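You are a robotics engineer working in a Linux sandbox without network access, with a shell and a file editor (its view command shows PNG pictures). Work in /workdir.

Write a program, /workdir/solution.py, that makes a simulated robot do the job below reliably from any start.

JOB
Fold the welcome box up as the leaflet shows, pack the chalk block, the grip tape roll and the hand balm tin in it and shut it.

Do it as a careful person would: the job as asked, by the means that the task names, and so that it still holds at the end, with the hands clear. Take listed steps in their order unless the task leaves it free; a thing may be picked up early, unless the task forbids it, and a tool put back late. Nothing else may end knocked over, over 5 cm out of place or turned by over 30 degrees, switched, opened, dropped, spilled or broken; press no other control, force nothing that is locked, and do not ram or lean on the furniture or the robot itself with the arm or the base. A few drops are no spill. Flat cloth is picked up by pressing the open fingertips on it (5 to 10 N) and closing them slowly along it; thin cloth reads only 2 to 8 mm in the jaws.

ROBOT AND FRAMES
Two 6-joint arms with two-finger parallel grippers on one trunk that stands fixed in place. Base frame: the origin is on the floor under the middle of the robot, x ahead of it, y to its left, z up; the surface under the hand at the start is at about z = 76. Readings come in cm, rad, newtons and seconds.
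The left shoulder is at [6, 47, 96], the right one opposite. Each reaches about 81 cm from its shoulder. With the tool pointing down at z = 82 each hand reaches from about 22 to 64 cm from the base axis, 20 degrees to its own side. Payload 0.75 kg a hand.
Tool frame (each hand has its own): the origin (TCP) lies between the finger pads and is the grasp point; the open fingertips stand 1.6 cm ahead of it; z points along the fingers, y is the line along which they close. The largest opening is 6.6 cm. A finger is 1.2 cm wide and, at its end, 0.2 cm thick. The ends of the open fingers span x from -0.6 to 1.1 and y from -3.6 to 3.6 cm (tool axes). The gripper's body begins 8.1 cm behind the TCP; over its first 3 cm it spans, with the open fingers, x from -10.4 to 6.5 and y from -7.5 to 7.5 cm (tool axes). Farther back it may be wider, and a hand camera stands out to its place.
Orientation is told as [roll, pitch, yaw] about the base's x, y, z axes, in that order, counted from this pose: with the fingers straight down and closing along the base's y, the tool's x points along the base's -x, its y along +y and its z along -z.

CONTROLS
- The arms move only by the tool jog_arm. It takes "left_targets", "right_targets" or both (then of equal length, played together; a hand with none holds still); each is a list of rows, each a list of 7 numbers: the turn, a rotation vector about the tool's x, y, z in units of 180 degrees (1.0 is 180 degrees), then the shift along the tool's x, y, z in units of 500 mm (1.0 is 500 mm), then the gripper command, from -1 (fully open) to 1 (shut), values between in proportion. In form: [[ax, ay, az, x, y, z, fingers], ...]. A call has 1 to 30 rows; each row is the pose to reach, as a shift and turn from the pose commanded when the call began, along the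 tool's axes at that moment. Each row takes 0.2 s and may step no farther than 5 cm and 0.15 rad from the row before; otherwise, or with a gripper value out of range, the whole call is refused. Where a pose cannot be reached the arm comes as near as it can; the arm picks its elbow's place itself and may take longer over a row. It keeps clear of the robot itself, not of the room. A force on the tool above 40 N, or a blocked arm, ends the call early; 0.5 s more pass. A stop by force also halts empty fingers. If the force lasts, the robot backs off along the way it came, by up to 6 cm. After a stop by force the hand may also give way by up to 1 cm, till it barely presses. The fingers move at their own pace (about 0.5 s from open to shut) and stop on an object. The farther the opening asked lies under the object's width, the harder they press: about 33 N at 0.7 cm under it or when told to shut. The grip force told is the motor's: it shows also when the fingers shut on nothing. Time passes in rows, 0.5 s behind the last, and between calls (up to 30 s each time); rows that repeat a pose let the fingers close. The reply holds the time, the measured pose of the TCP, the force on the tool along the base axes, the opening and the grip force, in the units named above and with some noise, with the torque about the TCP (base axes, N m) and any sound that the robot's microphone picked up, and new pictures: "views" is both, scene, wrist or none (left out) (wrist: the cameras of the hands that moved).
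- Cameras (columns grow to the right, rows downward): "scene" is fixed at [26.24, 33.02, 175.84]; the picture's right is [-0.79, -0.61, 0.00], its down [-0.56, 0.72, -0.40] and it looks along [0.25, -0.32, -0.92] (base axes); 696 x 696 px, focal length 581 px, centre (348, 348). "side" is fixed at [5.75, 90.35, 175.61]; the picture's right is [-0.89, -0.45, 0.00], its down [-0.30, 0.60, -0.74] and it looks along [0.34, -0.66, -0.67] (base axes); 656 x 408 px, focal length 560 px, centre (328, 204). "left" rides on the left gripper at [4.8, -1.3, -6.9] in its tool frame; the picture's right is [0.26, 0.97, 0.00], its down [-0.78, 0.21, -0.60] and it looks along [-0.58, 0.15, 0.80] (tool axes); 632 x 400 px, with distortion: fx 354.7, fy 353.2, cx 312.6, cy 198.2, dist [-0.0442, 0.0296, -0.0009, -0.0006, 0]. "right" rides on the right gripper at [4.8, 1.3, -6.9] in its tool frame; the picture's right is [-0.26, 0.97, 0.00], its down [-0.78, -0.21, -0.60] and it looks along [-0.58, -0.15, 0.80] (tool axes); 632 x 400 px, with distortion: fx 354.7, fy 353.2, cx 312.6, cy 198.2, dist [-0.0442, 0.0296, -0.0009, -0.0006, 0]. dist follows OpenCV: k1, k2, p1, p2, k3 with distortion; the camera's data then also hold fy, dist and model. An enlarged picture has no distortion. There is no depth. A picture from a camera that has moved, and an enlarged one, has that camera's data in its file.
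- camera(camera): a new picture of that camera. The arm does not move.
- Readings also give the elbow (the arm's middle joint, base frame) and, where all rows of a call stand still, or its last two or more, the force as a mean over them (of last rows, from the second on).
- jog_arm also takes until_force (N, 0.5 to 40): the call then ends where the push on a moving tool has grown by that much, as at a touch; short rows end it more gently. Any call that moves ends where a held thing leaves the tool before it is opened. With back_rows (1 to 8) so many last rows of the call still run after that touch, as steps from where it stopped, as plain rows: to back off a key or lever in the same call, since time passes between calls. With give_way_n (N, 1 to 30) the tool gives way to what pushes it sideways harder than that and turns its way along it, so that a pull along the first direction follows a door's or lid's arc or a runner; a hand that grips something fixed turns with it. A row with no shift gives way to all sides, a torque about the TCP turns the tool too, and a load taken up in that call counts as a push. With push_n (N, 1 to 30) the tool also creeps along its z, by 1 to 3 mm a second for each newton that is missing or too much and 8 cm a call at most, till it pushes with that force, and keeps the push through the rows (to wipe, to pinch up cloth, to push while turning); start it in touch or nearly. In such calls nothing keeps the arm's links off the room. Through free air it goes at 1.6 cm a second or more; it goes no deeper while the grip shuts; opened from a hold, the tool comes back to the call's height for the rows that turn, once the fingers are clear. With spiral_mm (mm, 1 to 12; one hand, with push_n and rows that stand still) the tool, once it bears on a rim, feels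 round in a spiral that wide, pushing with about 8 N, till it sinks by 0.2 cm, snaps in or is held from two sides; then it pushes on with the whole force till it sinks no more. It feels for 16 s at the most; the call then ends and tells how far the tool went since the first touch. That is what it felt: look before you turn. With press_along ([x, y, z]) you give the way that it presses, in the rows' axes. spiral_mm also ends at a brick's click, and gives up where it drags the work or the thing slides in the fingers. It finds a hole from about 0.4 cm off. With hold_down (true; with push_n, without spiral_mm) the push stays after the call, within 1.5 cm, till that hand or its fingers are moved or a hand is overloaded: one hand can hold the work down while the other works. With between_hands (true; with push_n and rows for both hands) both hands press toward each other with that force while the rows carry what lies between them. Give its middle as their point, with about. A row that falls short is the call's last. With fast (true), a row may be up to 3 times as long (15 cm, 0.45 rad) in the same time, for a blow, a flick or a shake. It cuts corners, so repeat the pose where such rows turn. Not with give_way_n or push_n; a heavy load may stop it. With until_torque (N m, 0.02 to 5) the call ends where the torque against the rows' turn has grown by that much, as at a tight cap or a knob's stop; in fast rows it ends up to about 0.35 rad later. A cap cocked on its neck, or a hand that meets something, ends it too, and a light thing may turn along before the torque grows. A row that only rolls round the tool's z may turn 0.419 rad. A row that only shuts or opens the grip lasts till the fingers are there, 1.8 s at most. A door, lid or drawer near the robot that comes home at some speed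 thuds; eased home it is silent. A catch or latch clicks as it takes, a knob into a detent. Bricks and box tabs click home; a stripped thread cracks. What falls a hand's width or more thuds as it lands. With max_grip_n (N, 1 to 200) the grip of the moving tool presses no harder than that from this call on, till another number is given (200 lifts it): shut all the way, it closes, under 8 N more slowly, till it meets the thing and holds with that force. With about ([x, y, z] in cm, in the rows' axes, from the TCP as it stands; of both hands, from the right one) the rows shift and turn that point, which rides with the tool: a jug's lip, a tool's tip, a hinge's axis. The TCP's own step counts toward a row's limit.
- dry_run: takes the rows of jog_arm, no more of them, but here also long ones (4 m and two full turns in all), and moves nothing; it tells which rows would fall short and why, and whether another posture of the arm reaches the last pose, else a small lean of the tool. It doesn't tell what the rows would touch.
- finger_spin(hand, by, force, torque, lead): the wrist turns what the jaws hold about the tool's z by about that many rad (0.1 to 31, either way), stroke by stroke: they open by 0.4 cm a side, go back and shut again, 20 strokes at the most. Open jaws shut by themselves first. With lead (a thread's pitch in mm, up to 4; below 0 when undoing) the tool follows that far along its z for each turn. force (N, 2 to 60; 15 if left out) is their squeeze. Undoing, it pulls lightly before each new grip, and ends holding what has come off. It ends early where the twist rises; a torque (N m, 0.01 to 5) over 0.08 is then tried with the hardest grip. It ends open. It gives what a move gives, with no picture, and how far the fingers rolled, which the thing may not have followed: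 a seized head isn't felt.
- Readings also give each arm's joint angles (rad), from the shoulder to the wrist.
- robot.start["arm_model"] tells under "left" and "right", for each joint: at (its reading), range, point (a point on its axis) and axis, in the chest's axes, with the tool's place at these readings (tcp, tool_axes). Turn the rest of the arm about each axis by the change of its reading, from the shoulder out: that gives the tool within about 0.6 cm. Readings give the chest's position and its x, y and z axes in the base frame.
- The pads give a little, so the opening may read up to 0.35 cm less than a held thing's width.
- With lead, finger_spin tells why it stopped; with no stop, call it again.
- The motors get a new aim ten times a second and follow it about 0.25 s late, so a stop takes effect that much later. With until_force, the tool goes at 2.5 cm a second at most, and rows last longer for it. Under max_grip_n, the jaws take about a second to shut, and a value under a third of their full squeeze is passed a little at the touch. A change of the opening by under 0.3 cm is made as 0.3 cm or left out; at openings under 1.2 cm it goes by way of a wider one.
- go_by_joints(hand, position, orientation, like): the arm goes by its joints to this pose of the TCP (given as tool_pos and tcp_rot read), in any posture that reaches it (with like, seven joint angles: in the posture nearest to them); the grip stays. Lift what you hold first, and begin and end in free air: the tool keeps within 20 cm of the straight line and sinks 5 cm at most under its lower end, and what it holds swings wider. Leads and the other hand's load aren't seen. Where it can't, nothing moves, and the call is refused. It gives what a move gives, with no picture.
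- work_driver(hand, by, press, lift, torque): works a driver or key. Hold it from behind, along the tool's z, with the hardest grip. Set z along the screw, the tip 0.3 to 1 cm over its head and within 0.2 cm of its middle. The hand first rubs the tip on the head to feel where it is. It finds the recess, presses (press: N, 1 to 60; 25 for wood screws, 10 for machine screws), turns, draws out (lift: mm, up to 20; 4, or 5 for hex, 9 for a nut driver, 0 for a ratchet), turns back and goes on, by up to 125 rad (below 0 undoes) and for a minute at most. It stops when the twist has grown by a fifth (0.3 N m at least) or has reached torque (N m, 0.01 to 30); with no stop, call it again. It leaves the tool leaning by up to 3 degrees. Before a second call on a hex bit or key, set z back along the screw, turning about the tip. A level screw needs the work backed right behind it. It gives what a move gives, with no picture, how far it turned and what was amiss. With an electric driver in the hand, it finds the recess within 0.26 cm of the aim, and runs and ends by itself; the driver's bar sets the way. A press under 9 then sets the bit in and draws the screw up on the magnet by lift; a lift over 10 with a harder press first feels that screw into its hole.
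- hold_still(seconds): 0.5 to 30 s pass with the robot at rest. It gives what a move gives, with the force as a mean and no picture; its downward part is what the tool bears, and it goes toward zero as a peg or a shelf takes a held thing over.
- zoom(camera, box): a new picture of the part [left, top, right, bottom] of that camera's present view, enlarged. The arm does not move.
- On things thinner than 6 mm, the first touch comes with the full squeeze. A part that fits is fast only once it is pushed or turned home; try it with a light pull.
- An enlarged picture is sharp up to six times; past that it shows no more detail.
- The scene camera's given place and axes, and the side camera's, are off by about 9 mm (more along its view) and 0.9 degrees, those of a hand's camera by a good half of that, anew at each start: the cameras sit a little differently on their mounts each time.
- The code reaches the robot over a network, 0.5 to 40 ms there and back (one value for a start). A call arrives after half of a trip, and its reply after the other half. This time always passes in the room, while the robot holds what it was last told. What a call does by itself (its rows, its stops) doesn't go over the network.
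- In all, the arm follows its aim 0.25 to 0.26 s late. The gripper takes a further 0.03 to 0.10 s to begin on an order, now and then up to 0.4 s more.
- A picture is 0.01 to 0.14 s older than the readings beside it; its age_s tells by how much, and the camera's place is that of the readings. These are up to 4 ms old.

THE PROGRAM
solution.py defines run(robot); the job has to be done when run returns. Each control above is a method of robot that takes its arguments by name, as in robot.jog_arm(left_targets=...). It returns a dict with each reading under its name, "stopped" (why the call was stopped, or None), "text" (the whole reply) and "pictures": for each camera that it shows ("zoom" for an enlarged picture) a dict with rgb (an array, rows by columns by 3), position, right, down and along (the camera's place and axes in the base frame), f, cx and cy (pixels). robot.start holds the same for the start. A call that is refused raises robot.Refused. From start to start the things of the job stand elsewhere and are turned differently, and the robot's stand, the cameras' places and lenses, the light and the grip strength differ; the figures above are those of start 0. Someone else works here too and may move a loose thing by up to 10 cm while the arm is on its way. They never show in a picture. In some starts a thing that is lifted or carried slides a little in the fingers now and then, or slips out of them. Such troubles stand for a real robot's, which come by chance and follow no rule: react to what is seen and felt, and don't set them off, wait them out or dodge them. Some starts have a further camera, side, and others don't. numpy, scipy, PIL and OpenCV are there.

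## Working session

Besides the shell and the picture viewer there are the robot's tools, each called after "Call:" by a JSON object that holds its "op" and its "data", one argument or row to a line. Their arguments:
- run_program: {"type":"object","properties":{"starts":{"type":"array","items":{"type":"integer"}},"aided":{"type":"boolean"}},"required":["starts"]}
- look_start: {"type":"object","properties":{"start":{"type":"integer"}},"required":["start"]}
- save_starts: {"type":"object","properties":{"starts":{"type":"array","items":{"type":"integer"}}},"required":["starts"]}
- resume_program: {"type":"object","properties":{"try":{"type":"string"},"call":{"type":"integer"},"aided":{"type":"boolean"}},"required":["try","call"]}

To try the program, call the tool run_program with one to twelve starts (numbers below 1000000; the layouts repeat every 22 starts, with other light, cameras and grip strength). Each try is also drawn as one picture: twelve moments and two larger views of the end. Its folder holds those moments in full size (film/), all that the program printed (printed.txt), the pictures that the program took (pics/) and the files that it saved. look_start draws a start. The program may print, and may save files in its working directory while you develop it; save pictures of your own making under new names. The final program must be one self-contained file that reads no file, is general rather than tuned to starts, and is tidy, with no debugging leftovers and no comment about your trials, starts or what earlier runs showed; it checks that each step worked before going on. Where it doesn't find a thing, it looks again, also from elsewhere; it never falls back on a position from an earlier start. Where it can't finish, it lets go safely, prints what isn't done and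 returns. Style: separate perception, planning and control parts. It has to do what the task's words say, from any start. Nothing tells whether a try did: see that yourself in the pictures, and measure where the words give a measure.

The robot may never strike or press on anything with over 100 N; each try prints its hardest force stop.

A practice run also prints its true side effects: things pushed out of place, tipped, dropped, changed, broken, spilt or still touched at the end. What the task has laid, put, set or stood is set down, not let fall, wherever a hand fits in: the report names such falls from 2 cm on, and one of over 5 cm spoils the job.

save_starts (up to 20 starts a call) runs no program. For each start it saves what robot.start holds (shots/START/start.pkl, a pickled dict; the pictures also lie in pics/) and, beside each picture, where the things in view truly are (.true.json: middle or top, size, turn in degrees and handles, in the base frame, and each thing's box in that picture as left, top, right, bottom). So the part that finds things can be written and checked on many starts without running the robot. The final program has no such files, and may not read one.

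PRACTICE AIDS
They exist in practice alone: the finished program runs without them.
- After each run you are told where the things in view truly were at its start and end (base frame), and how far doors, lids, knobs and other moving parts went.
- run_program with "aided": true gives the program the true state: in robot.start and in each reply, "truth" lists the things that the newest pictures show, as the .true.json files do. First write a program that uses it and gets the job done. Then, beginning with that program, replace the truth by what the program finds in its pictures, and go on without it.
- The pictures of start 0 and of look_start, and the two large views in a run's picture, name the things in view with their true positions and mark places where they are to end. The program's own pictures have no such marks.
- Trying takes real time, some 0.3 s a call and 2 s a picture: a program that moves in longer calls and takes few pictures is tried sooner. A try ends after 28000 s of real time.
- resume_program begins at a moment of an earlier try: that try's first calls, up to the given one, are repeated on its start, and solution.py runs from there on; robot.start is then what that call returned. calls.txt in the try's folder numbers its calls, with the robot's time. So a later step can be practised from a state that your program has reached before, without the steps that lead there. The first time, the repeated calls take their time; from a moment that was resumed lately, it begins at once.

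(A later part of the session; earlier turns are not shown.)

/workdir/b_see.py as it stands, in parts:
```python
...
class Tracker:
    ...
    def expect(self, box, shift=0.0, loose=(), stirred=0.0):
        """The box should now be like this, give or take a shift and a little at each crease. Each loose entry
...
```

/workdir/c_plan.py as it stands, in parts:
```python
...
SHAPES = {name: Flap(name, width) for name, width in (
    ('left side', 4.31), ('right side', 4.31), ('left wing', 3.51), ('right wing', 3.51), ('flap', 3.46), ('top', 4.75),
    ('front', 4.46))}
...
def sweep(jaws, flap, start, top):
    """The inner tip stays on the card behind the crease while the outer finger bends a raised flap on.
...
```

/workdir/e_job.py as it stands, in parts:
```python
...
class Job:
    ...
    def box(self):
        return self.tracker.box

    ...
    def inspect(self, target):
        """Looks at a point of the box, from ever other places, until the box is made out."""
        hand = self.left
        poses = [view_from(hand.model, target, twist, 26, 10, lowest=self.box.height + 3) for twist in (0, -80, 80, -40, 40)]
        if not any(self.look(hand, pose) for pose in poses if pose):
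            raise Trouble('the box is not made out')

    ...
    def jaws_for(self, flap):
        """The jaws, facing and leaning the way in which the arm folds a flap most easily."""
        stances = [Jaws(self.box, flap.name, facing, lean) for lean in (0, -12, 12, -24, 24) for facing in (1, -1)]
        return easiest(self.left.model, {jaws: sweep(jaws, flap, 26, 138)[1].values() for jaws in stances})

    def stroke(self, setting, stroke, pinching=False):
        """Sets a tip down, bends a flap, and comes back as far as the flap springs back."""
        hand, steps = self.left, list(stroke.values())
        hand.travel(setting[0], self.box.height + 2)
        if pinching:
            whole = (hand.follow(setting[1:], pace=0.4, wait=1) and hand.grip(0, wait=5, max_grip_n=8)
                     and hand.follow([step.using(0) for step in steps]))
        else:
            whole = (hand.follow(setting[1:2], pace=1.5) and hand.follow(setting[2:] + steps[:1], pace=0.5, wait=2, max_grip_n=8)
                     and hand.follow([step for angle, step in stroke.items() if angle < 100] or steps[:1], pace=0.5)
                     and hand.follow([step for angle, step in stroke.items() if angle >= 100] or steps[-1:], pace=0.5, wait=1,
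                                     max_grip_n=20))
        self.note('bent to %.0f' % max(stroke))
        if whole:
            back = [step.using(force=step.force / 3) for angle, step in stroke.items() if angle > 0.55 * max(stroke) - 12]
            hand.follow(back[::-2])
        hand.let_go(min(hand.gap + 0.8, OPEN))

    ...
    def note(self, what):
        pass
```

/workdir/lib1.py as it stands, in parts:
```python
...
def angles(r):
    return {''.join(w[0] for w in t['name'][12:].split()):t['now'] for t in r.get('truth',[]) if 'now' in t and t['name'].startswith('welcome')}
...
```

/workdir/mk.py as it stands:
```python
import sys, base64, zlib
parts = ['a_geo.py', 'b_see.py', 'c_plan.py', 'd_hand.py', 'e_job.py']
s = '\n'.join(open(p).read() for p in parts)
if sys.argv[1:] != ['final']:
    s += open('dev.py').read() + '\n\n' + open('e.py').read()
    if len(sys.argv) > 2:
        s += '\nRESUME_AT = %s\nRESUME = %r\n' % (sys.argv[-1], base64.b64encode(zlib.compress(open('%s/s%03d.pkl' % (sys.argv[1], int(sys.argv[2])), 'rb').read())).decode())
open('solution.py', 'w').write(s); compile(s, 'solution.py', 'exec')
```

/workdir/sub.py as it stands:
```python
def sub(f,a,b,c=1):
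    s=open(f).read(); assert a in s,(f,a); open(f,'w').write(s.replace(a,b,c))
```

Call:
{"op": "resume_program", "data": {
  "try": "042_start0",
  "call": 262,
  "aided": true
}}

```text
start 0: the program ran to its end; ended at 694 s after 24 calls; force stops 0; side effects: welcome is still touched; welcome inner is still touched; welcome right side is still touched; picture: runs/043_start0/film.png
truly, at the start (base frame, cm): welcome box middle [43.4, 12.1, 76.1], turned -54.0 degrees; chalk block middle [54.4, -19.2, 78.3], turned 165.0 degrees; welcome box inside top [43.6, 12.2, 76.3], turned -54.0 degrees; grip tape roll middle [45.9, -16.3, 78.1], turned 161.0 degrees; hand balm tin middle [37.3, -13.4, 78.1], turned 161.0 degrees; welcome box left front ear middle [29.4, 15.1, 76.1], turned to -0.0 degrees (shut 90.0, open 0.0); welcome box inner wall middle [31.9, 3.6, 76.1], turned to 0.0 degrees (shut 90.0, open 0.0); welcome box wall top middle [33.9, 5.1, 76.1], turned to 0.0 degrees (shut 90.0, open 0.0); goods board middle [45.9, -16.3, 76.4], turned 161.0 degrees; welcome box front wall middle [35.9, 6.6, 76.1], turned to -0.0 degrees (shut 90.0, open 0.0); welcome box right front ear middle [42.1, -2.3, 76.1], turned to -0.0 degrees (shut 90.0, open 0.0); welcome box left side middle [37.0, 20.8, 76.1], turned to 0.0 degrees (shut 90.0, open 0.0); table box left latch middle [58.7, -32.7, 87.9], turned to 148.0 degrees (shut 0.0, open 150.0); welcome box right side middle [49.8, 3.4, 76.1], turned to -0.0 degrees (shut 90.0, open 0.0); welcome box left back ear middle [44.5, 26.3, 76.1], turned to 0.0 degrees (shut 90.0, open 0.0); welcome box back wall middle [51.0, 17.6, 76.1], turned to -0.0 degrees (shut 90.0, open 0.0)
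truly, at the end (base frame, cm): welcome box middle [39.3, 22.0, 76.1], turned 4.0 degrees; chalk block middle [54.4, -19.2, 78.3], turned 165.0 degrees; welcome box inside top [39.3, 22.2, 76.3], turned 4.0 degrees; grip tape roll middle [45.9, -16.3, 78.1], turned 161.0 degrees; hand balm tin middle [37.3, -13.4, 78.1], turned 161.0 degrees; welcome box right front ear middle [46.7, 17.3, 78.7], turned to 126.7 degrees (shut 90.0, open 0.0); welcome box left front ear middle [32.9, 16.2, 78.7], turned to 123.5 degrees (shut 90.0, open 0.0); welcome box inner wall middle [39.6, 18.0, 81.1], turned to 12.5 degrees (shut 90.0, open 0.0); welcome box wall top middle [39.8, 15.6, 80.6], turned to 61.8 degrees (shut 90.0, open 0.0); welcome box front wall middle [39.8, 15.1, 78.3], turned to 95.5 degrees (shut 90.0, open 0.0); welcome box right side middle [48.4, 22.7, 78.3], turned to 77.5 degrees (shut 90.0, open 0.0); welcome box left side middle [30.3, 21.4, 78.3], turned to 79.0 degrees (shut 90.0, open 0.0); welcome box left back ear middle [32.1, 29.0, 78.7], turned to 74.6 degrees (shut 90.0, open 0.0); welcome box right back ear middle [45.6, 29.8, 78.7], turned to 79.2 degrees (shut 90.0, open 0.0); welcome box back wall middle [38.7, 31.3, 76.1], turned to 0.2 degrees (shut 90.0, open 0.0); welcome box lid middle [38.1, 40.1, 76.2], turned to 0.1 degrees (shut 90.0, open 0.0)
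truly, parts that move: welcome box left front ear turns from 90 (shut) to 0 (open) degrees: -0 at the start, -0 to 123.5 on the way, 123.5 at the end; welcome box inner wall turns from 90 (shut) to 0 (open) degrees: 0 at the start, 0 to 12.5 on the way, 12.5 at the end; welcome box wall top turns from 90 (shut) to 0 (open) degrees: 0 at the start, 0 to 62.9 on the way, 61.8 at the end; welcome box front wall turns from 90 (shut) to 0 (open) degrees: -0 at the start, -0 to 95.8 on the way, 95.5 at the end; welcome box right front ear turns from 90 (shut) to 0 (open) degrees: -0 at the start, -0 to 126.7 on the way, 126.7 at the end; welcome box left side turns from 90 (shut) to 0 (open) degrees: 0 at the start, 0 to 79 on the way, 79 at the end; table box left latch turns from 0 (shut) to 150 (open) degrees: 148 at the start, 148 to 148 on the way, 148 at the end; welcome box right side turns from 90 (shut) to 0 (open) degrees: -0 at the start, -0 to 89.5 on the way, 77.5 at the end
```

```bash
cd /workdir; cut -c1-200 runs/043_start0/log.txt
```

```text
(40, 25) 0.17466541459390483
   265 l lag [-0.05  0.    0.02] F [2.3, -2.7, 4.3] w 6.59 gf 0.1
   266 l lag [-0.08  0.18 -0.09] F [-18.3, 13.7, 26.3] w 6.12 gf 1.7
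   267 l lag [-0.1   0.06 -0.06] F [-0.3, -1.3, 24.1] w 5.51 gf 0.1
268 note held [39.2, 21.9, 76.1] 5.0 0 rfe=103 top=59 front=86 rs=71 lfe=102 rbe=79 ls=72 lbe=75
   269 r lag [-0.01 -0.04  0.04] F [-8.9, -22.6, 1.7] w 0.0 gf 24.2
270 note pressing [39.2, 21.9, 76.1] 5.0 0 rfe=103 top=59 front=86 lfe=103 rs=71 ls=72 rbe=79 lbe=75
   271 r lag [ 0.1  -0.1   0.03] F [-8.0, -24.8, 2.5] w 0.0 gf 23.8
272 note pressing [39.2, 21.9, 76.1] 5.0 0 rfe=106 lfe=106 top=63 front=86 rs=72 ls=73 rbe=79 lbe=75
   273 r lag [ 0.11 -0.03  0.37] F [-9.4, -24.8, 5.3] w 0.0 gf 24.7
274 note pressing [39.2, 21.9, 76.1] 5.0 0 rfe=111 lfe=110 top=63 front=89 rs=73 ls=74 rbe=79 lbe=75
   275 r lag [0.13 0.03 0.81] F [-8.4, -20.0, 6.9] w 0.0 gf 24.8
276 note pressing [39.2, 21.9, 76.1] 5.0 0 rfe=116 lfe=114 top=62 inner=3 front=92 rs=73 ls=75 rbe=79 lbe=75
   277 r lag [0.11 0.29 1.16] F [-8.0, -21.6, 10.3] w 0.0 gf 23.9
278 note pressing [39.3, 22.0, 76.1] 5.0 0 rfe=122 lfe=120 top=60 inner=6 front=95 rs=75 ls=77 lbe=75 rbe=79
   279 r lag [0.12 0.32 1.58] F [-4.4, -8.7, 19.1] w 0.0 gf 24.7
280 note pressing [39.3, 22.0, 76.1] 5.0 0 rfe=123 lfe=121 top=59 inner=10 front=96 rs=76 ls=77 lbe=75 rbe=79
   281 r lag [0.14 0.37 2.04] F [-5.3, -7.7, 23.0] w 0.0 gf 24.4
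282 note pressing [39.3, 22.0, 76.1] 4.0 0 rfe=124 lfe=122 top=60 inner=11 front=96 rs=76 ls=78 lbe=75 rbe=79
   283 r lag [0.14 0.5  2.53] F [-3.6, 0.0, 23.9] w 0.0 gf 24.5
284 note pressing [39.3, 22.0, 76.1] 4.0 0 rfe=126 lfe=123 top=61 inner=11 front=96 rs=77 ls=78 lbe=75 rbe=79
   285 r lag [0.15 0.84 3.01] F [-2.6, 2.7, 21.4] w 0.0 gf 24.0
286 note pressing [39.3, 22.0, 76.1] 4.0 0 rfe=127 lfe=124 inner=12 top=62 front=96 rs=78 ls=79 lbe=75 rbe=79
Traceback (most recent call last):
  File "solution.py", line 1272, in run
    try: trial(job)
         ~~~~~^^^^^
  File "solution.py", line 1303, in trial
    job.roll_over(); overview(job)
    ~~~~~~~~~~~~~^^
  File "solution.py", line 1158, in roll_over
    raise Trouble('jam')
<run_path>.Trouble: jam
```

```bash
cd /workdir; for r in 033 034 035; do echo == $r; grep -E "note|see|over|ls=" runs/${r}_start0/log.txt | cut -c1-170 | awk 'NR%1==0' | tail -42; done
```

```text
== 033
26 t67 see left ok [134 192] [ 40.6  31.4 -51.1]  | true [39.7, 31.5] -51.0  
  33 6 A -3.17 0.24 B 3.31 0.32 tl -1.1 w 6.48/0.00 gf 5.5 Fz 20 box -0.8 ls=5
  35 12 A -3.33 0.26 B 3.06 0.81 tl -0.9 w 6.41/0.00 gf 9.5 Fz 21 box -1.0 ls=11
  37 18 A -3.46 0.28 B 2.88 1.22 tl -1.4 w 6.41/0.00 gf 8.1 Fz 21 box -1.1 ls=17
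  39 24 A -3.57 0.29 B 2.62 1.63 tl -1.7 w 6.34/0.00 gf 5.8 Fz 21 box -1.3 ls=22
  41 30 A -3.64 0.29 B 2.33 2.07 tl -1.4 w 6.23/0.00 gf 8.8 Fz 23 box -1.3 ls=29
  43 36 A -3.69 0.30 B 2.08 2.45 tl -1.7 w 6.16/0.00 gf 5.7 Fz 27 box -1.4 ls=35
  45 42 A -3.78 0.31 B 1.72 2.84 tl -1.5 w 6.05/0.00 gf 6.7 Fz 27 box -1.5 ls=42
  47 48 A -3.80 0.32 B 1.37 3.18 tl -1.5 w 5.90/0.00 gf 7.7 Fz 29 box -1.5 ls=48
  49 54 A -3.81 0.37 B 0.98 3.49 tl -1.6 w 5.72/0.00 gf 9.2 Fz 29 box -1.5 ls=54
  51 60 A -3.88 0.36 B 0.56 3.74 tl -1.7 w 5.58/0.00 gf 8.9 Fz 30 box -1.5 ls=61
54 t104 see left ok [167 215] [ 43.7  28.4 -47.7] ls=28 | true [42.9, 28.5] -48.0  ls=28
  56  A -2.53 6.23 B 4.06 6.11 tl -1.0 w 6.59/6.60 gf 0.1 Fz 5 box 0.0 ls=28
  59  A -2.00 0.26 B 4.48 0.28 tl 0.1 w 6.48/6.60 gf 0.1 Fz 26 box 0.0 ls=28
  61  A -1.98 0.26 B 3.78 0.28 tl 0.3 w 5.76/5.65 gf 0.1 Fz 20 box 0.0 ls=28
  63 40 A -1.99 0.29 B 3.44 1.00 tl 0.0 w 5.47/5.45 gf 0.6 Fz 18 box 0.0 ls=37
  65 52 A -1.98 0.31 B 3.07 1.65 tl 0.2 w 5.22/5.20 gf 3.0 Fz 20 box 0.0 ls=49
  67 63 A -2.02 0.35 B 2.59 2.21 tl -0.1 w 4.97/4.88 gf 1.7 Fz 22 box 0.0 ls=60
  69 75 A -2.08 0.38 B 1.96 2.65 tl 0.0 w 4.64/4.52 gf 4.9 Fz 23 box -0.1 ls=72
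  71 87 A -2.12 0.38 B 1.22 2.82 tl -0.5 w 4.14/4.22 gf 0.2 Fz 23 box -0.1 ls=85
  73 99 A -2.27 0.39 B 0.51 2.85 tl -0.6 w 3.71/3.89 gf 0.1 Fz 26 box -0.2 ls=96
  75 111 A -2.18 0.39 B 0.08 2.39 tl -0.4 w 3.02/3.30 gf 0.1 Fz 29 box -0.6 ls=100
  77 122 A -2.18 0.38 B -0.54 1.84 tl -0.5 w 2.20/2.45 gf 0.0 Fz 32 box -0.6 ls=112
== 034
29 note pinched [40.4, 30.8, 76.1] -50.0 0 ls=58
32 t93 see left ok [149 181] [ 43.8  28.8 -45.4] ls=19 | true [43.0, 28.9] -45.0  ls=19
38 note bent to 79 [43.0, 28.9, 76.1] -45.0 0 ls=76
41 t117 see left ok [148 165] [ 44.2  28.5 -45.1] ls=31 | true [43.4, 28.5] -45.0  ls=30
47 note bent to 146 [43.5, 28.5, 76.1] -45.0 0 ls=126
50 t142 see left ok [158 161] [ 45.6  27.6 -44.2] ls=71 | true [44.8, 27.6] -44.0  ls=70
56 note bent to 158 [45.5, 27.2, 76.1] -43.0 0 ls=139 lfe=-5 lbe=-5
59 t169 see left ok [158 166] [ 47.4  26.4 -41.8] ls=77 | true [46.6, 26.4] -42.0  ls=76
65 note bent to 162 [47.4, 25.9, 76.1] -41.0 0 ls=138 lfe=-4 lbe=-4
68 t195 see left FAIL [199 295] [ 47.4  26.4 -41.8] ls=77? | true [49.3, 24.8] -38.0  ls=79
70 t200 see left ok [153 188] [ 50.1  24.7 -38. ] ls=79 | true [49.3, 24.8] -38.0  ls=79
76 note bent to 162 [49.9, 24.4, 76.1] -37.0 0 ls=140 lfe=-6 lbe=-6
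79 t222 see left FAIL [191 289] [ 50.1  24.7 -38. ] ls=79? | true [50.7, 23.9] -36.0  ls=81
81 t226 see left ok [157 190] [ 51.5  23.9 -36.2] ls=82 | true [50.7, 23.9] -36.0  ls=81
87 note bent to 166 [51.3, 23.6, 76.1] -36.0 0 ls=141 lfe=-8 lbe=-8
90 t249 see left ok [288 309] [ 53.1  23.  -34.4] ls=82 | true [52.3, 23.1] -34.0  ls=82
96 note bent to 166 [53.1, 22.7, 76.1] -33.0 0 ls=141 lfe=-8 lbe=-8
99 t274 see left ok [295 314] [ 54.7  22.1 -32.4] ls=83 | true [54.0, 22.3] -32.0  ls=83
== 035
29 note pinched [40.4, 30.8, 76.1] -50.0 0 ls=58
32 t93 see left ok [152 185] [ 44.1  28.8 -43.9] ls=18 | true [43.3, 28.9] -44.0  ls=18
38 note bent to 77 [43.3, 28.9, 76.1] -44.0 0 ls=76
41 t117 see left ok [146 170] [ 44.4  28.5 -43.8] ls=40 | true [43.6, 28.6] -44.0  ls=39
47 note bent to 137 [43.7, 28.6, 76.1] -44.0 0 ls=128
50 t142 see left ok [150 172] [ 45.   28.1 -43.7] ls=69 | true [44.2, 28.2] -44.0  ls=68
56 note bent to 137 [44.2, 28.2, 76.1] -44.0 0 ls=135
59 t167 see left ok [146 170] [ 45.3  27.9 -43.9] ls=75 | true [44.5, 28.0] -44.0  ls=74
67 t190 see left ok [116 140] [43.  32.  -0.4] ls=73 | true [42.2, 32.1] 0.0  ls=74
72 note pinched [40.6, 32.1, 76.1] 0.0 0 rs=52 ls=74
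75 t216 see left ok [115 117] [39.2 32.5 -3.3] ls=73 rs=17 | true [38.4, 32.6] -3.0  rs=17 ls=74
81 note bent to 77 [38.4, 32.6, 76.1] -3.0 0 rs=79 ls=74
84 t237 see left ok [77 77] [37.9 32.8 -4.4] ls=73 rs=40? | true [37.1, 32.8] -4.0  rs=40 ls=73
90 note bent to 137 [37.1, 32.8, 76.1] -4.0 0 rs=135 ls=73
93 t262 see left ok [76 76] [37.7 32.8 -4.4] ls=73 rs=71 | true [36.8, 32.8] -4.0  rs=71 ls=73
99 note bent to 145 [36.7, 32.8, 76.1] -4.0 0 lfe=146 ls=69 rs=71
102 t284 see left ok [155 156] [37.6 32.8 -5. ] ls=69 lfe=77 rs=71 | true [36.8, 32.9] -5.0  lfe=77 ls=68 rs=71
103 over  lfe=77 ls=68 rs=71
```

```bash
cd /workdir
python3 - <<'E'
from sub import sub
sub('e_job.py',"def stroke(self, setting, stroke, pinching=False):","def stroke(self, setting, stroke, pinching=False, dwell=0):")
sub('e_job.py',"""        self.note('bent to %.0f' % max(stroke))
        if whole:
""","""        self.note('bent to %.0f' % max(stroke))
        if whole:
            if dwell:
                self.robot.hold_still(seconds=dwell); self.note('dwelt')
""")
E
cat > e.py <<'E'
def once(job, name, top, dwell):
    flap = SHAPES[name]; jaws = job.jaws_for(flap)
    job.stroke(*sweep(jaws, flap, job.box.angles[name], top), dwell=dwell)
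    job.tracker.expect(job.box, 1.0, [((name,), 0, 110)], 1.0); job.inspect(jaws.pivot - 3 * jaws.out)
def trial(job):
    job.tracker.loose = []
    once(job, 'right side', 146, 30)
    once(job, 'left side', 146, 8)
    once(job, 'left side', 146, 30)
    once(job, 'right side', 146, 0)
E
python3 mk.py runs/035_start0 93
```

```text
(no output)
```

Call:
{"op": "resume_program", "data": {
  "try": "035_start0",
  "call": 93,
  "aided": true
}}

```text
start 0: the program ran to its end; ended at 428 s after 50 calls; force stops 0; side effects: none; picture: runs/044_start0/film.png
truly, at the start (base frame, cm): welcome box middle [43.4, 12.1, 76.1], turned -54.0 degrees; chalk block middle [54.4, -19.2, 78.3], turned 165.0 degrees; welcome box inside top [43.6, 12.2, 76.3], turned -54.0 degrees; grip tape roll middle [45.9, -16.3, 78.1], turned 161.0 degrees; hand balm tin middle [37.3, -13.4, 78.1], turned 161.0 degrees; welcome box left front ear middle [29.4, 15.1, 76.1], turned to -0.0 degrees (shut 90.0, open 0.0); welcome box inner wall middle [31.9, 3.6, 76.1], turned to 0.0 degrees (shut 90.0, open 0.0); welcome box wall top middle [33.9, 5.1, 76.1], turned to 0.0 degrees (shut 90.0, open 0.0); goods board middle [45.9, -16.3, 76.4], turned 161.0 degrees; welcome box front wall middle [35.9, 6.6, 76.1], turned to -0.0 degrees (shut 90.0, open 0.0); welcome box right front ear middle [42.1, -2.3, 76.1], turned to -0.0 degrees (shut 90.0, open 0.0); welcome box left side middle [37.0, 20.8, 76.1], turned to 0.0 degrees (shut 90.0, open 0.0); table box left latch middle [58.7, -32.7, 87.9], turned to 148.0 degrees (shut 0.0, open 150.0); welcome box right side middle [49.8, 3.4, 76.1], turned to -0.0 degrees (shut 90.0, open 0.0); welcome box left back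 ear middle [44.5, 26.3, 76.1], turned to 0.0 degrees (shut 90.0, open 0.0); welcome box back wall middle [51.0, 17.6, 76.1], turned to -0.0 degrees (shut 90.0, open 0.0)
truly, at the end (base frame, cm): welcome box middle [36.4, 33.0, 76.1], turned -5.0 degrees; chalk block middle [54.4, -19.2, 78.3], turned 165.0 degrees; welcome box inside top [36.4, 33.2, 76.3], turned -5.0 degrees; grip tape roll middle [45.9, -16.3, 78.1], turned 161.0 degrees; hand balm tin middle [37.3, -13.4, 78.1], turned 161.0 degrees; welcome box right side middle [45.3, 32.2, 78.3], turned to 83.3 degrees (shut 90.0, open 0.0); welcome box left side middle [27.5, 33.8, 78.3], turned to 82.1 degrees (shut 90.0, open 0.0); welcome box right front ear middle [44.5, 22.7, 78.3], turned to -0.5 degrees (shut 90.0, open 0.0); welcome box right back ear middle [46.1, 41.4, 78.3], turned to -0.5 degrees (shut 90.0, open 0.0); welcome box front wall middle [35.6, 23.7, 76.2], turned to 0.1 degrees (shut 90.0, open 0.0); welcome box back wall middle [37.2, 42.3, 76.2], turned to 0.1 degrees (shut 90.0, open 0.0); welcome box wall top middle [35.4, 21.2, 76.2], turned to -0.0 degrees (shut 90.0, open 0.0); welcome box left front ear middle [26.6, 24.3, 78.3], turned to -0.9 degrees (shut 90.0, open 0.0); welcome box left back ear middle [28.3, 43.0, 78.3], turned to -0.9 degrees (shut 90.0, open 0.0); welcome box inner wall middle [35.2, 18.8, 76.2], turned to -0.0 degrees (shut 90.0, open 0.0); welcome box lid middle [38.0, 51.0, 76.2], turned to -0.1 degrees (shut 90.0, open 0.0)
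truly, parts that move: welcome box left front ear turns from 90 (shut) to 0 (open) degrees: -0 at the start, -8.8 to 0.6 on the way, -0.9 at the end; welcome box inner wall turns from 90 (shut) to 0 (open) degrees: 0 at the start, 0 to 0 on the way, -0 at the end; welcome box wall top turns from 90 (shut) to 0 (open) degrees: 0 at the start, 0 to 0 on the way, -0 at the end; welcome box front wall turns from 90 (shut) to 0 (open) degrees: -0 at the start, -0 to 1 on the way, 0.1 at the end; welcome box right front ear turns from 90 (shut) to 0 (open) degrees: -0 at the start, -8.3 to 0.3 on the way, -0.5 at the end; welcome box left side turns from 90 (shut) to 0 (open) degrees: 0 at the start, 0 to 138.6 on the way, 82.1 at the end; table box left latch turns from 0 (shut) to 150 (open) degrees: 148 at the start, 148 to 148 on the way, 148 at the end; welcome box right side turns from 90 (shut) to 0 (open) degrees: -0 at the start, -0 to 139.8 on the way, 83.3 at the end
```

```bash
cd /workdir; cut -c1-200 runs/044_start0/log.txt
```

```text
   95 l lag [ 0.08 -0.1   0.16] F [-9.8, 3.8, 4.9] w 6.59 gf 0.0
   96 l lag [ 0.07 -0.03 -0.04] F [14.0, -4.8, 10.0] w 6.12 gf 0.0
   97 l lag [ 0.07 -0.01 -0.07] F [10.8, -3.0, 8.4] w 4.9 gf 0.1
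   98 l lag [ 0.29 -0.14  0.04] F [0.6, 1.6, 7.2] w 2.41 gf 4.2
99 note bent to 146 [36.8, 32.8, 76.1] -4.0 0 rs=140 rfe=-7 rbe=-7 ls=73
101 note dwelt [36.8, 32.8, 76.1] -4.0 0 rs=140 rfe=-8 rbe=-8 ls=73
   102 l lag [-0.08 -0.12 -0.04] F [-11.0, 5.0, 11.6] w 5.9 gf 0.8
   103 l lag [ 0.02 -0.13  0.01] F [0.2, -0.8, -8.4] w 6.59 gf 0.0
   104 l lag [ 0.08 -0.09  0.01] F [0.4, 0.8, -7.8] w 6.59 gf 0.0
106 t318 see left ok [70 70] [37.1 32.8 -4.7] ls=73 rs=84 | true [36.3, 32.9] -5.0  rs=83 ls=73
   108 l lag [-0.03 -0.01  0.09] F [1.7, -0.4, 5.0] w 6.59 gf 0.0
   109 l lag [-0.08  0.01 -0.08] F [-14.7, 5.6, 25.8] w 5.94 gf 0.2
   110 l lag [-0.06  0.   -0.11] F [-15.2, 7.0, 24.3] w 5.0 gf 0.0
   111 l lag [-0.23  0.01 -0.04] F [4.6, -1.6, 15.9] w 2.56 gf 0.7
112 note bent to 146 [36.3, 32.9, 76.1] -5.0 0 ls=138 lfe=-7 lbe=-7 rs=83
114 note dwelt [36.3, 32.9, 76.1] -5.0 0 ls=139 lfe=-9 lbe=-9 rs=83
   115 l lag [ 0.14 -0.03 -0.05] F [9.2, -3.6, -2.6] w 5.87 gf 0.7
   116 l lag [ 0.15 -0.02 -0.01] F [-1.0, 0.3, -9.4] w 6.59 gf 0.0
   117 l lag [ 0.14  0.08 -0.05] F [-1.1, 0.1, -8.5] w 6.59 gf 0.1
119 t351 see left ok [131 132] [37.5 32.8 -4.7] ls=83 rs=83 | true [36.7, 32.9] -5.0  ls=82 rs=83
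   121 l lag [-0.11 -0.05  0.12] F [1.6, -0.5, 5.6] w 6.59 gf 0.0
   122 l lag [-0.13 -0.   -0.06] F [-14.5, 6.2, 21.8] w 6.01 gf 0.1
   123 l lag [-0.14  0.01 -0.08] F [-17.2, 5.1, 24.0] w 5.44 gf 0.1
   124 l lag [-0.26 -0.01 -0.03] F [3.6, -1.1, 16.7] w 2.99 gf 0.1
125 note bent to 146 [36.7, 32.9, 76.1] -5.0 0 ls=137 lfe=-6 lbe=-6 rs=83
127 note dwelt [36.8, 32.9, 76.1] -5.0 0 ls=138 lfe=-7 lbe=-7 rs=83
   128 l lag [ 0.11  0.01 -0.02] F [10.6, -2.9, -2.0] w 6.26 gf 0.2
   129 l lag [ 0.1  -0.07 -0.04] F [-0.9, 0.1, -8.1] w 6.59 gf 0.1
   130 l lag [ 0.12  0.06 -0.04] F [0.6, -0.5, -8.2] w 6.59 gf 0.1
132 t405 see left ok [135 136] [38.1 32.8 -4.5] ls=83 rs=83 | true [37.3, 32.9] -4.0  ls=82 rs=83
   134 l lag [ 0.08 -0.05  0.21] F [-8.8, 4.5, 5.1] w 6.59 gf 0.2
   135 l lag [ 0.02  0.01 -0.08] F [11.7, -4.9, 9.6] w 6.12 gf 0.1
   136 l lag [ 0.14  0.01 -0.  ] F [12.4, -5.0, 9.0] w 5.69 gf 0.0
   137 l lag [ 0.33 -0.04  0.07] F [-5.6, 6.1, 20.7] w 3.06 gf 2.8
138 note bent to 146 [37.2, 32.9, 76.1] -4.0 0 rs=139 rfe=-8 rbe=-8 ls=82
   139 l lag [-0.14 -0.02 -0.06] F [-11.6, 5.2, 12.5] w 6.16 gf 0.7
   140 l lag [ 0.03 -0.06  0.08] F [-0.3, 0.7, -8.7] w 6.59 gf 0.1
   141 l lag [ 0.04 -0.09  0.02] F [-0.8, 1.3, -8.3] w 6.59 gf 0.0
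143 t428 see left ok [71 71] [37.1 32.9 -5.2] ls=83 rs=83 | true [36.4, 33.0] -5.0  rs=83 ls=82
```

```bash
cd /workdir; ls; wc -l a_geo.py b_see.py c_plan.py d_hand.py e_job.py dev.py e.py; cat a_geo.py
```

```text
a_geo.py
b_see.py
b_see_old.py
c_plan.py
cal0.py
d_hand.py
dev.py
e.py
e_job.py
fit0.py
fitarm.py
geo.py
lg.sh
lib0.py
lib1.py
mk.py
mk.sh
montage.py
pics
plot.py
rect.py
runs
shots
solution.py
start0
sub.py
t_find.py
t_log.py
t_obs.py
t_plan.py
t_see.py
top.py
v
  292 a_geo.py
  354 b_see.py
  264 c_plan.py
  123 d_hand.py
  152 e_job.py
  112 dev.py
   10 e.py
 1307 total
"""Fold the welcome box, pack the chalk block, the grip tape roll and the hand balm tin, and shut it."""
import itertools
import math

import cv2
import numpy as np
from scipy.spatial.transform import Rotation

# ----------------------------------------------------------------------------------------------
# Geometry (cm, degrees unless a name says otherwise)
# ----------------------------------------------------------------------------------------------

UP = np.array([0.0, 0.0, 1.0])
TABLE = 76.0
CARD = 0.3


class Trouble(Exception):
    """A step can't be done."""


def sind(a):
    return math.sin(math.radians(a))


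def cosd(a):
    return math.cos(math.radians(a))


def atan2d(y, x):
    return math.degrees(math.atan2(y, x))


def wrap(a):
    return (a + 180) % 360 - 180


def norm(v):
    return float(np.linalg.norm(v))


def unit(v):
    return np.asarray(v, float) / norm(v)


def heading(a):
    return np.array([cosd(a), sind(a), 0.0])


def turn(vector):
    return cv2.Rodrigues(np.array(vector, float))[0]


def turn_vector(matrix):
    return Rotation.from_matrix(matrix).as_rotvec()


def about(axis, degrees):
    return turn(np.asarray(axis, float) * math.radians(degrees))


def axes_from(z, x):
    z = unit(z)
    x = unit(np.asarray(x, float) - z * (z @ x))
    return np.column_stack([x, np.cross(z, x), z])


def within(polygon, points):
    """Which of the points lie inside the polygon."""
    a = np.asarray(polygon, float)
    b = np.roll(a, -1, 0)
    x, y = points[:, :1], points[:, 1:2]
    rise = np.where(b[:, 1] == a[:, 1], 1.0, b[:, 1] - a[:, 1])
    crossed = ((a[:, 1] > y) != (b[:, 1] > y)) & (x < a[:, 0] + (y - a[:, 1]) * (b[:, 0] - a[:, 0]) / rise)
    return crossed.sum(1) % 2 == 1


# ----------------------------------------------------------------------------------------------
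# Model of the box: x to its right, y towards the lid, the origin under the middle of the base
# ----------------------------------------------------------------------------------------------

def mirrored(half):
    return half + [(-x, y) for x, y in reversed(half)]


def blank_pattern():
    """name: (parent, middle of its crease, the way outward, outline), as the blank lies flat."""
    panels = {
        'base': (None, None, None, mirrored([(8.65, -7.16), (8.65, 7.16)])),
        'front': ('base', (0, -7.16), (0, -1), mirrored([(8.8, -7.16), (8.8, -11.47)])),
        'top': ('front', (0, -11.47), (0, -1), mirrored([(8.4, -11.47), (8.4, -12.14)])),
        'inner': ('top', (0, -12.14), (0, -1), mirrored(
            [(8.4, -12.14), (8.1, -16.22), (6.5, -16.22), (6.33, -16.52), (3.2, -16.52), (3.05, -16.22)])),
        'back': ('base', (0, 7.16), (0, 1), mirrored([(8.65, 7.16), (8.65, 11.47)])),
        'lid': ('back', (0, 11.47), (0, 1), mirrored([(8.3, 11.47), (8.3, 24.8)])),
        'flap': ('lid', (0, 24.8), (0, 1), mirrored([(7.73, 24.8), (6.58, 28.26)])),
    }
    right = {
        'side': ('base', (8.65, 0), (1, 0), [(8.65, -6.9), (12.96, -6.9), (12.96, 6.9), (8.65, 6.9)]),
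        'front ear': ('side', (10.9, -6.83), (0, -1),
                      [(9.0, -6.83), (9.0, -12.39), (11.77, -12.39), (12.78, -10.4), (12.78, -6.83)]),
        'back ear': ('side', (10.9, 6.83), (0, 1),
                     [(9.0, 6.83), (9.0, 11.85), (11.8, 11.85), (12.78, 9.85), (12.78, 6.83)]),
        'wing': ('lid', (8.22, 19), (1, 0), [(8.22, 24.05), (11.73, 22.75), (11.73, 15.9), (11.02, 14.55),
                                            (10.33, 13.46), (9.66, 12.73), (8.95, 12.23), (8.22, 12.1)]),
    }
    for side, s in (('left ', -1), ('right ', 1)):
        for name, (parent, (hx, hy), (ox, oy), outline) in right.items():
            parent = side + parent if parent == 'side' else parent
            panels[side + name] = (parent, (s * hx, hy), (s * ox, oy), [(s * x, y) for x, y in outline])
    return panels


PANELS = blank_pattern()
FLAPS = [name for name in PANELS if name != 'base']


def lineage(name):
    """The flaps whose creases carry this panel, itself included."""
    return [] if name == 'base' else lineage(PANELS[name][0]) + [name]


def carried_by(flaps):
    return [name for name in PANELS if set(flaps) & set(lineage(name))]


class Box:
    """Where the blank lies and how far each crease is bent (0 is flat, 90 is done)."""

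    def __init__(self, x, y, yaw, angles=None):
        self.origin, self.yaw = np.array([x, y, TABLE]), float(yaw)
        self.axes = about(UP, yaw)
        self.angles = {**dict.fromkeys(FLAPS, 0.0), **(angles or {})}
        self._placings = {'base': (self.axes, self.origin)}

    @property
    def height(self):
        return max(self.on(name, x, y)[2] for name, panel in PANELS.items() for x, y in panel[3]) + CARD / 2

    def bent(self, angles):
        return Box(*self.origin[:2], self.yaw, {**self.angles, **angles})

    def moved(self, x, y, yaw):
        return Box(x, y, yaw, self.angles)

    def at(self, x, y, z=0.0):
        return self.origin + self.axes @ np.array([x, y, z], float)

    def placing(self, name):
        """The rotation and the shift that take a point of the flat pattern into the base frame."""
        if name not in self._placings:
            parent, crease, outward, _ = PANELS[name]
            axes, shift = self.placing(parent)
            fold = about([outward[1], -outward[0], 0], self.angles[name])
            pivot = np.array([*crease, CARD / 2])
            self._placings[name] = axes @ fold, shift + axes @ (pivot - fold @ pivot)
        return self._placings[name]

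    def on(self, name, x, y, z=CARD / 2):
        axes, shift = self.placing(name)
        return shift + axes @ np.array([x, y, z], float)

    def crease(self, name):
        """A flap's crease: its middle, its axis, and the way that the flap points when it is unbent."""
        parent, crease, outward, _ = PANELS[name]
        axes, _ = self.placing(parent)
        return self.on(parent, *crease), axes @ [outward[1], -outward[0], 0], axes @ [*outward, 0]


# ----------------------------------------------------------------------------------------------
# Model of an arm. A pose is that of the point between the fingertips, where they truly are.
# ----------------------------------------------------------------------------------------------

DOWN = np.diag([-1.0, 1.0, -1.0])
TIP = np.array([0.27, 0.0, 1.6])
OPEN = 6.6


def spin_y(a):
    c, s = math.cos(a), math.sin(a)
    return np.array([[c, 0, s], [0, 1, 0], [-s, 0, c]])


def spin_z(a):
    c, s = math.cos(a), math.sin(a)
    return np.array([[c, -s, 0], [s, c, 0], [0, 0, 1]])


def picture_pose(picture):
    left, _, right = np.linalg.svd(np.column_stack([picture['right'], picture['down'], picture['along']]))
    return np.array(picture['position'], float), left @ right


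class ArmModel:
    """Kinematics of one arm, with the errors of its joint zeros, of its foot and of its camera mount."""

    UPPER, KINK, FORE, HAND = math.hypot(30, 6), math.atan2(6, 30), 30.0, 20.0
    STIFFNESS = np.array([77.0, 130.0, 300.0, 50.0, 60.0, 40.0])  # N m / rad
    WORK = np.array([42.0, 10.0, TABLE])

    def __init__(self, hand, start):
        given = start['arm_model'][hand]
        self.hand, self.side = hand, -1 if hand == 'left' else 1
        self.shoulder = np.array([6.0, -47.0 * self.side, 96.0])
        self.range = np.delete(np.array(given['range'], float), 2, 0)
        self.error = np.zeros(18)
        tcp, axes = self.read_pose(start)
        place, view = picture_pose(start['pictures'][hand])
        self.mount = axes.T @ (place - tcp), axes.T @ view

    def read_pose(self, reply):
        axes = Rotation.from_euler('xyz', reply[self.hand + '_tcp_rot']).as_matrix() @ DOWN
        return np.array(reply[self.hand + '_tool_pos'], float), axes

    def read_joints(self, reply):
        told = np.delete(np.array(reply[self.hand + '_joint angles'], float), 2)
        finer = self.nominal_joints(*self.read_pose(reply), near=told)
        return finer if finer is not None and np.abs(finer - told).max() < 0.01 else told

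    def picture_joints(self, picture, reply):
        """The joints at the moment of a picture, which was taken at about these readings."""
        place, view = picture_pose(picture)
        axes, near = view @ self.mount[1].T, self.read_joints(reply)
        finer = self.nominal_joints(place - axes @ self.mount[0], axes, near)
        return near if finer is None else finer

    def nominal(self, q):
        swing = spin_z(self.side * q[0])
        fore = swing @ spin_y(q[1] + q[2])
        axes = fore @ spin_z(self.side * q[3]) @ spin_y(q[4]) @ spin_z(self.side * q[5])
        elbow = self.shoulder + self.UPPER * (swing @ spin_y(q[1] + self.KINK))[:, 2]
        return elbow + self.FORE * fore[:, 2] + self.HAND * axes[:, 2], axes

    def nominal_joints(self, tcp, axes, near=None):
        wrist = tcp - self.HAND * axes[:, 2] - self.shoulder
        bend = (wrist @ wrist - self.UPPER ** 2 - self.FORE ** 2) / (2 * self.UPPER * self.FORE)
        if abs(bend) > 1:
            return None
        swing, elbow = math.atan2(wrist[1], wrist[0]), math.acos(bend)
        lift = (math.atan2(math.hypot(*wrist[:2]), wrist[2])
                - math.atan2(self.FORE * math.sin(elbow), self.UPPER + self.FORE * math.cos(elbow)))
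        m = (spin_z(swing) @ spin_y(lift + elbow)).T @ axes
        q = np.array([self.side * swing, lift - self.KINK, elbow + self.KINK, self.side * math.atan2(m[1, 2], m[0, 2]),
                      math.acos(np.clip(m[2, 2], -1, 1)), self.side * math.atan2(m[2, 1], -m[2, 0])])
        return q if near is None else near + (q - near + np.pi) % (2 * np.pi) - np.pi

    def tool(self, q, error=None):
        error = self.error if error is None else error
        tcp, axes = self.nominal(q + error[:6])
        foot = turn(error[9:12])
        return foot @ (tcp - self.WORK) + self.WORK + error[6:9], foot @ axes

    def tip(self, q):
        tcp, axes = self.tool(q)
        return tcp + axes @ TIP, axes

    def camera(self, q, error):
        tcp, axes = self.tool(q, error)
        return tcp + axes @ (self.mount[0] + error[12:15]), axes @ self.mount[1] @ turn(error[15:18])

    def joints(self, tip, axes, near=None):
        """The readings at which the fingertips truly have this pose, or None."""
        foot = turn(self.error[9:12]).T
        tcp = foot @ (tip - axes @ TIP - self.WORK - self.error[6:9]) + self.WORK
        q = self.nominal_joints(tcp, foot @ axes, None if near is None else near + self.error[:6])
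        return None if q is None else q - self.error[:6]

    def margin(self, q):
        """How far the nearest joint is from its end, or the elbow from straight (rad)."""
        if q is None:
            return -1.0
        return min((q - self.range[:, 0]).min(), (self.range[:, 1] - q).min(), q[2] - self.KINK - 0.2, q[4] - 0.1)

    def slack(self, q):
        """How far each joint sags under the arm's weight, and the half width of its dead band (rad)."""
        along = self.nominal(q)[1][:, 2] @ heading(math.degrees(self.side * q[0]))
        fore = math.sin(q[1] + q[2]) + 0.35 * along
        upper = 0.55 * math.sin(q[1] + self.KINK) + 0.45 * fore
        return (np.array([0, 0.0018 - 0.0348 * upper, -0.0038 - 0.0022 * fore, 0, 0, 0]),
                np.array([0.0026, 0.0064 + 0.0175 * upper, 0.0089 - 0.0013 * fore, 0.0031, 0.0041, 0.0028]))

    def jacobian(self, q):
        """The fingertips' shift (cm) for each joint's turn (rad)."""
        def tip(joints):
            tcp, axes = self.nominal(joints)
            return tcp + axes @ TIP
        return np.column_stack([(tip(q + step) - tip(q)) / 1e-4 for step in 1e-4 * np.eye(6)])

    def wind_up(self, q, force):
        """How far the joints' aims have to lead for the fingertips to push with this force (N)."""
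        return self.jacobian(q).T @ force / 100 / self.STIFFNESS if np.any(force) else np.zeros(6)
```

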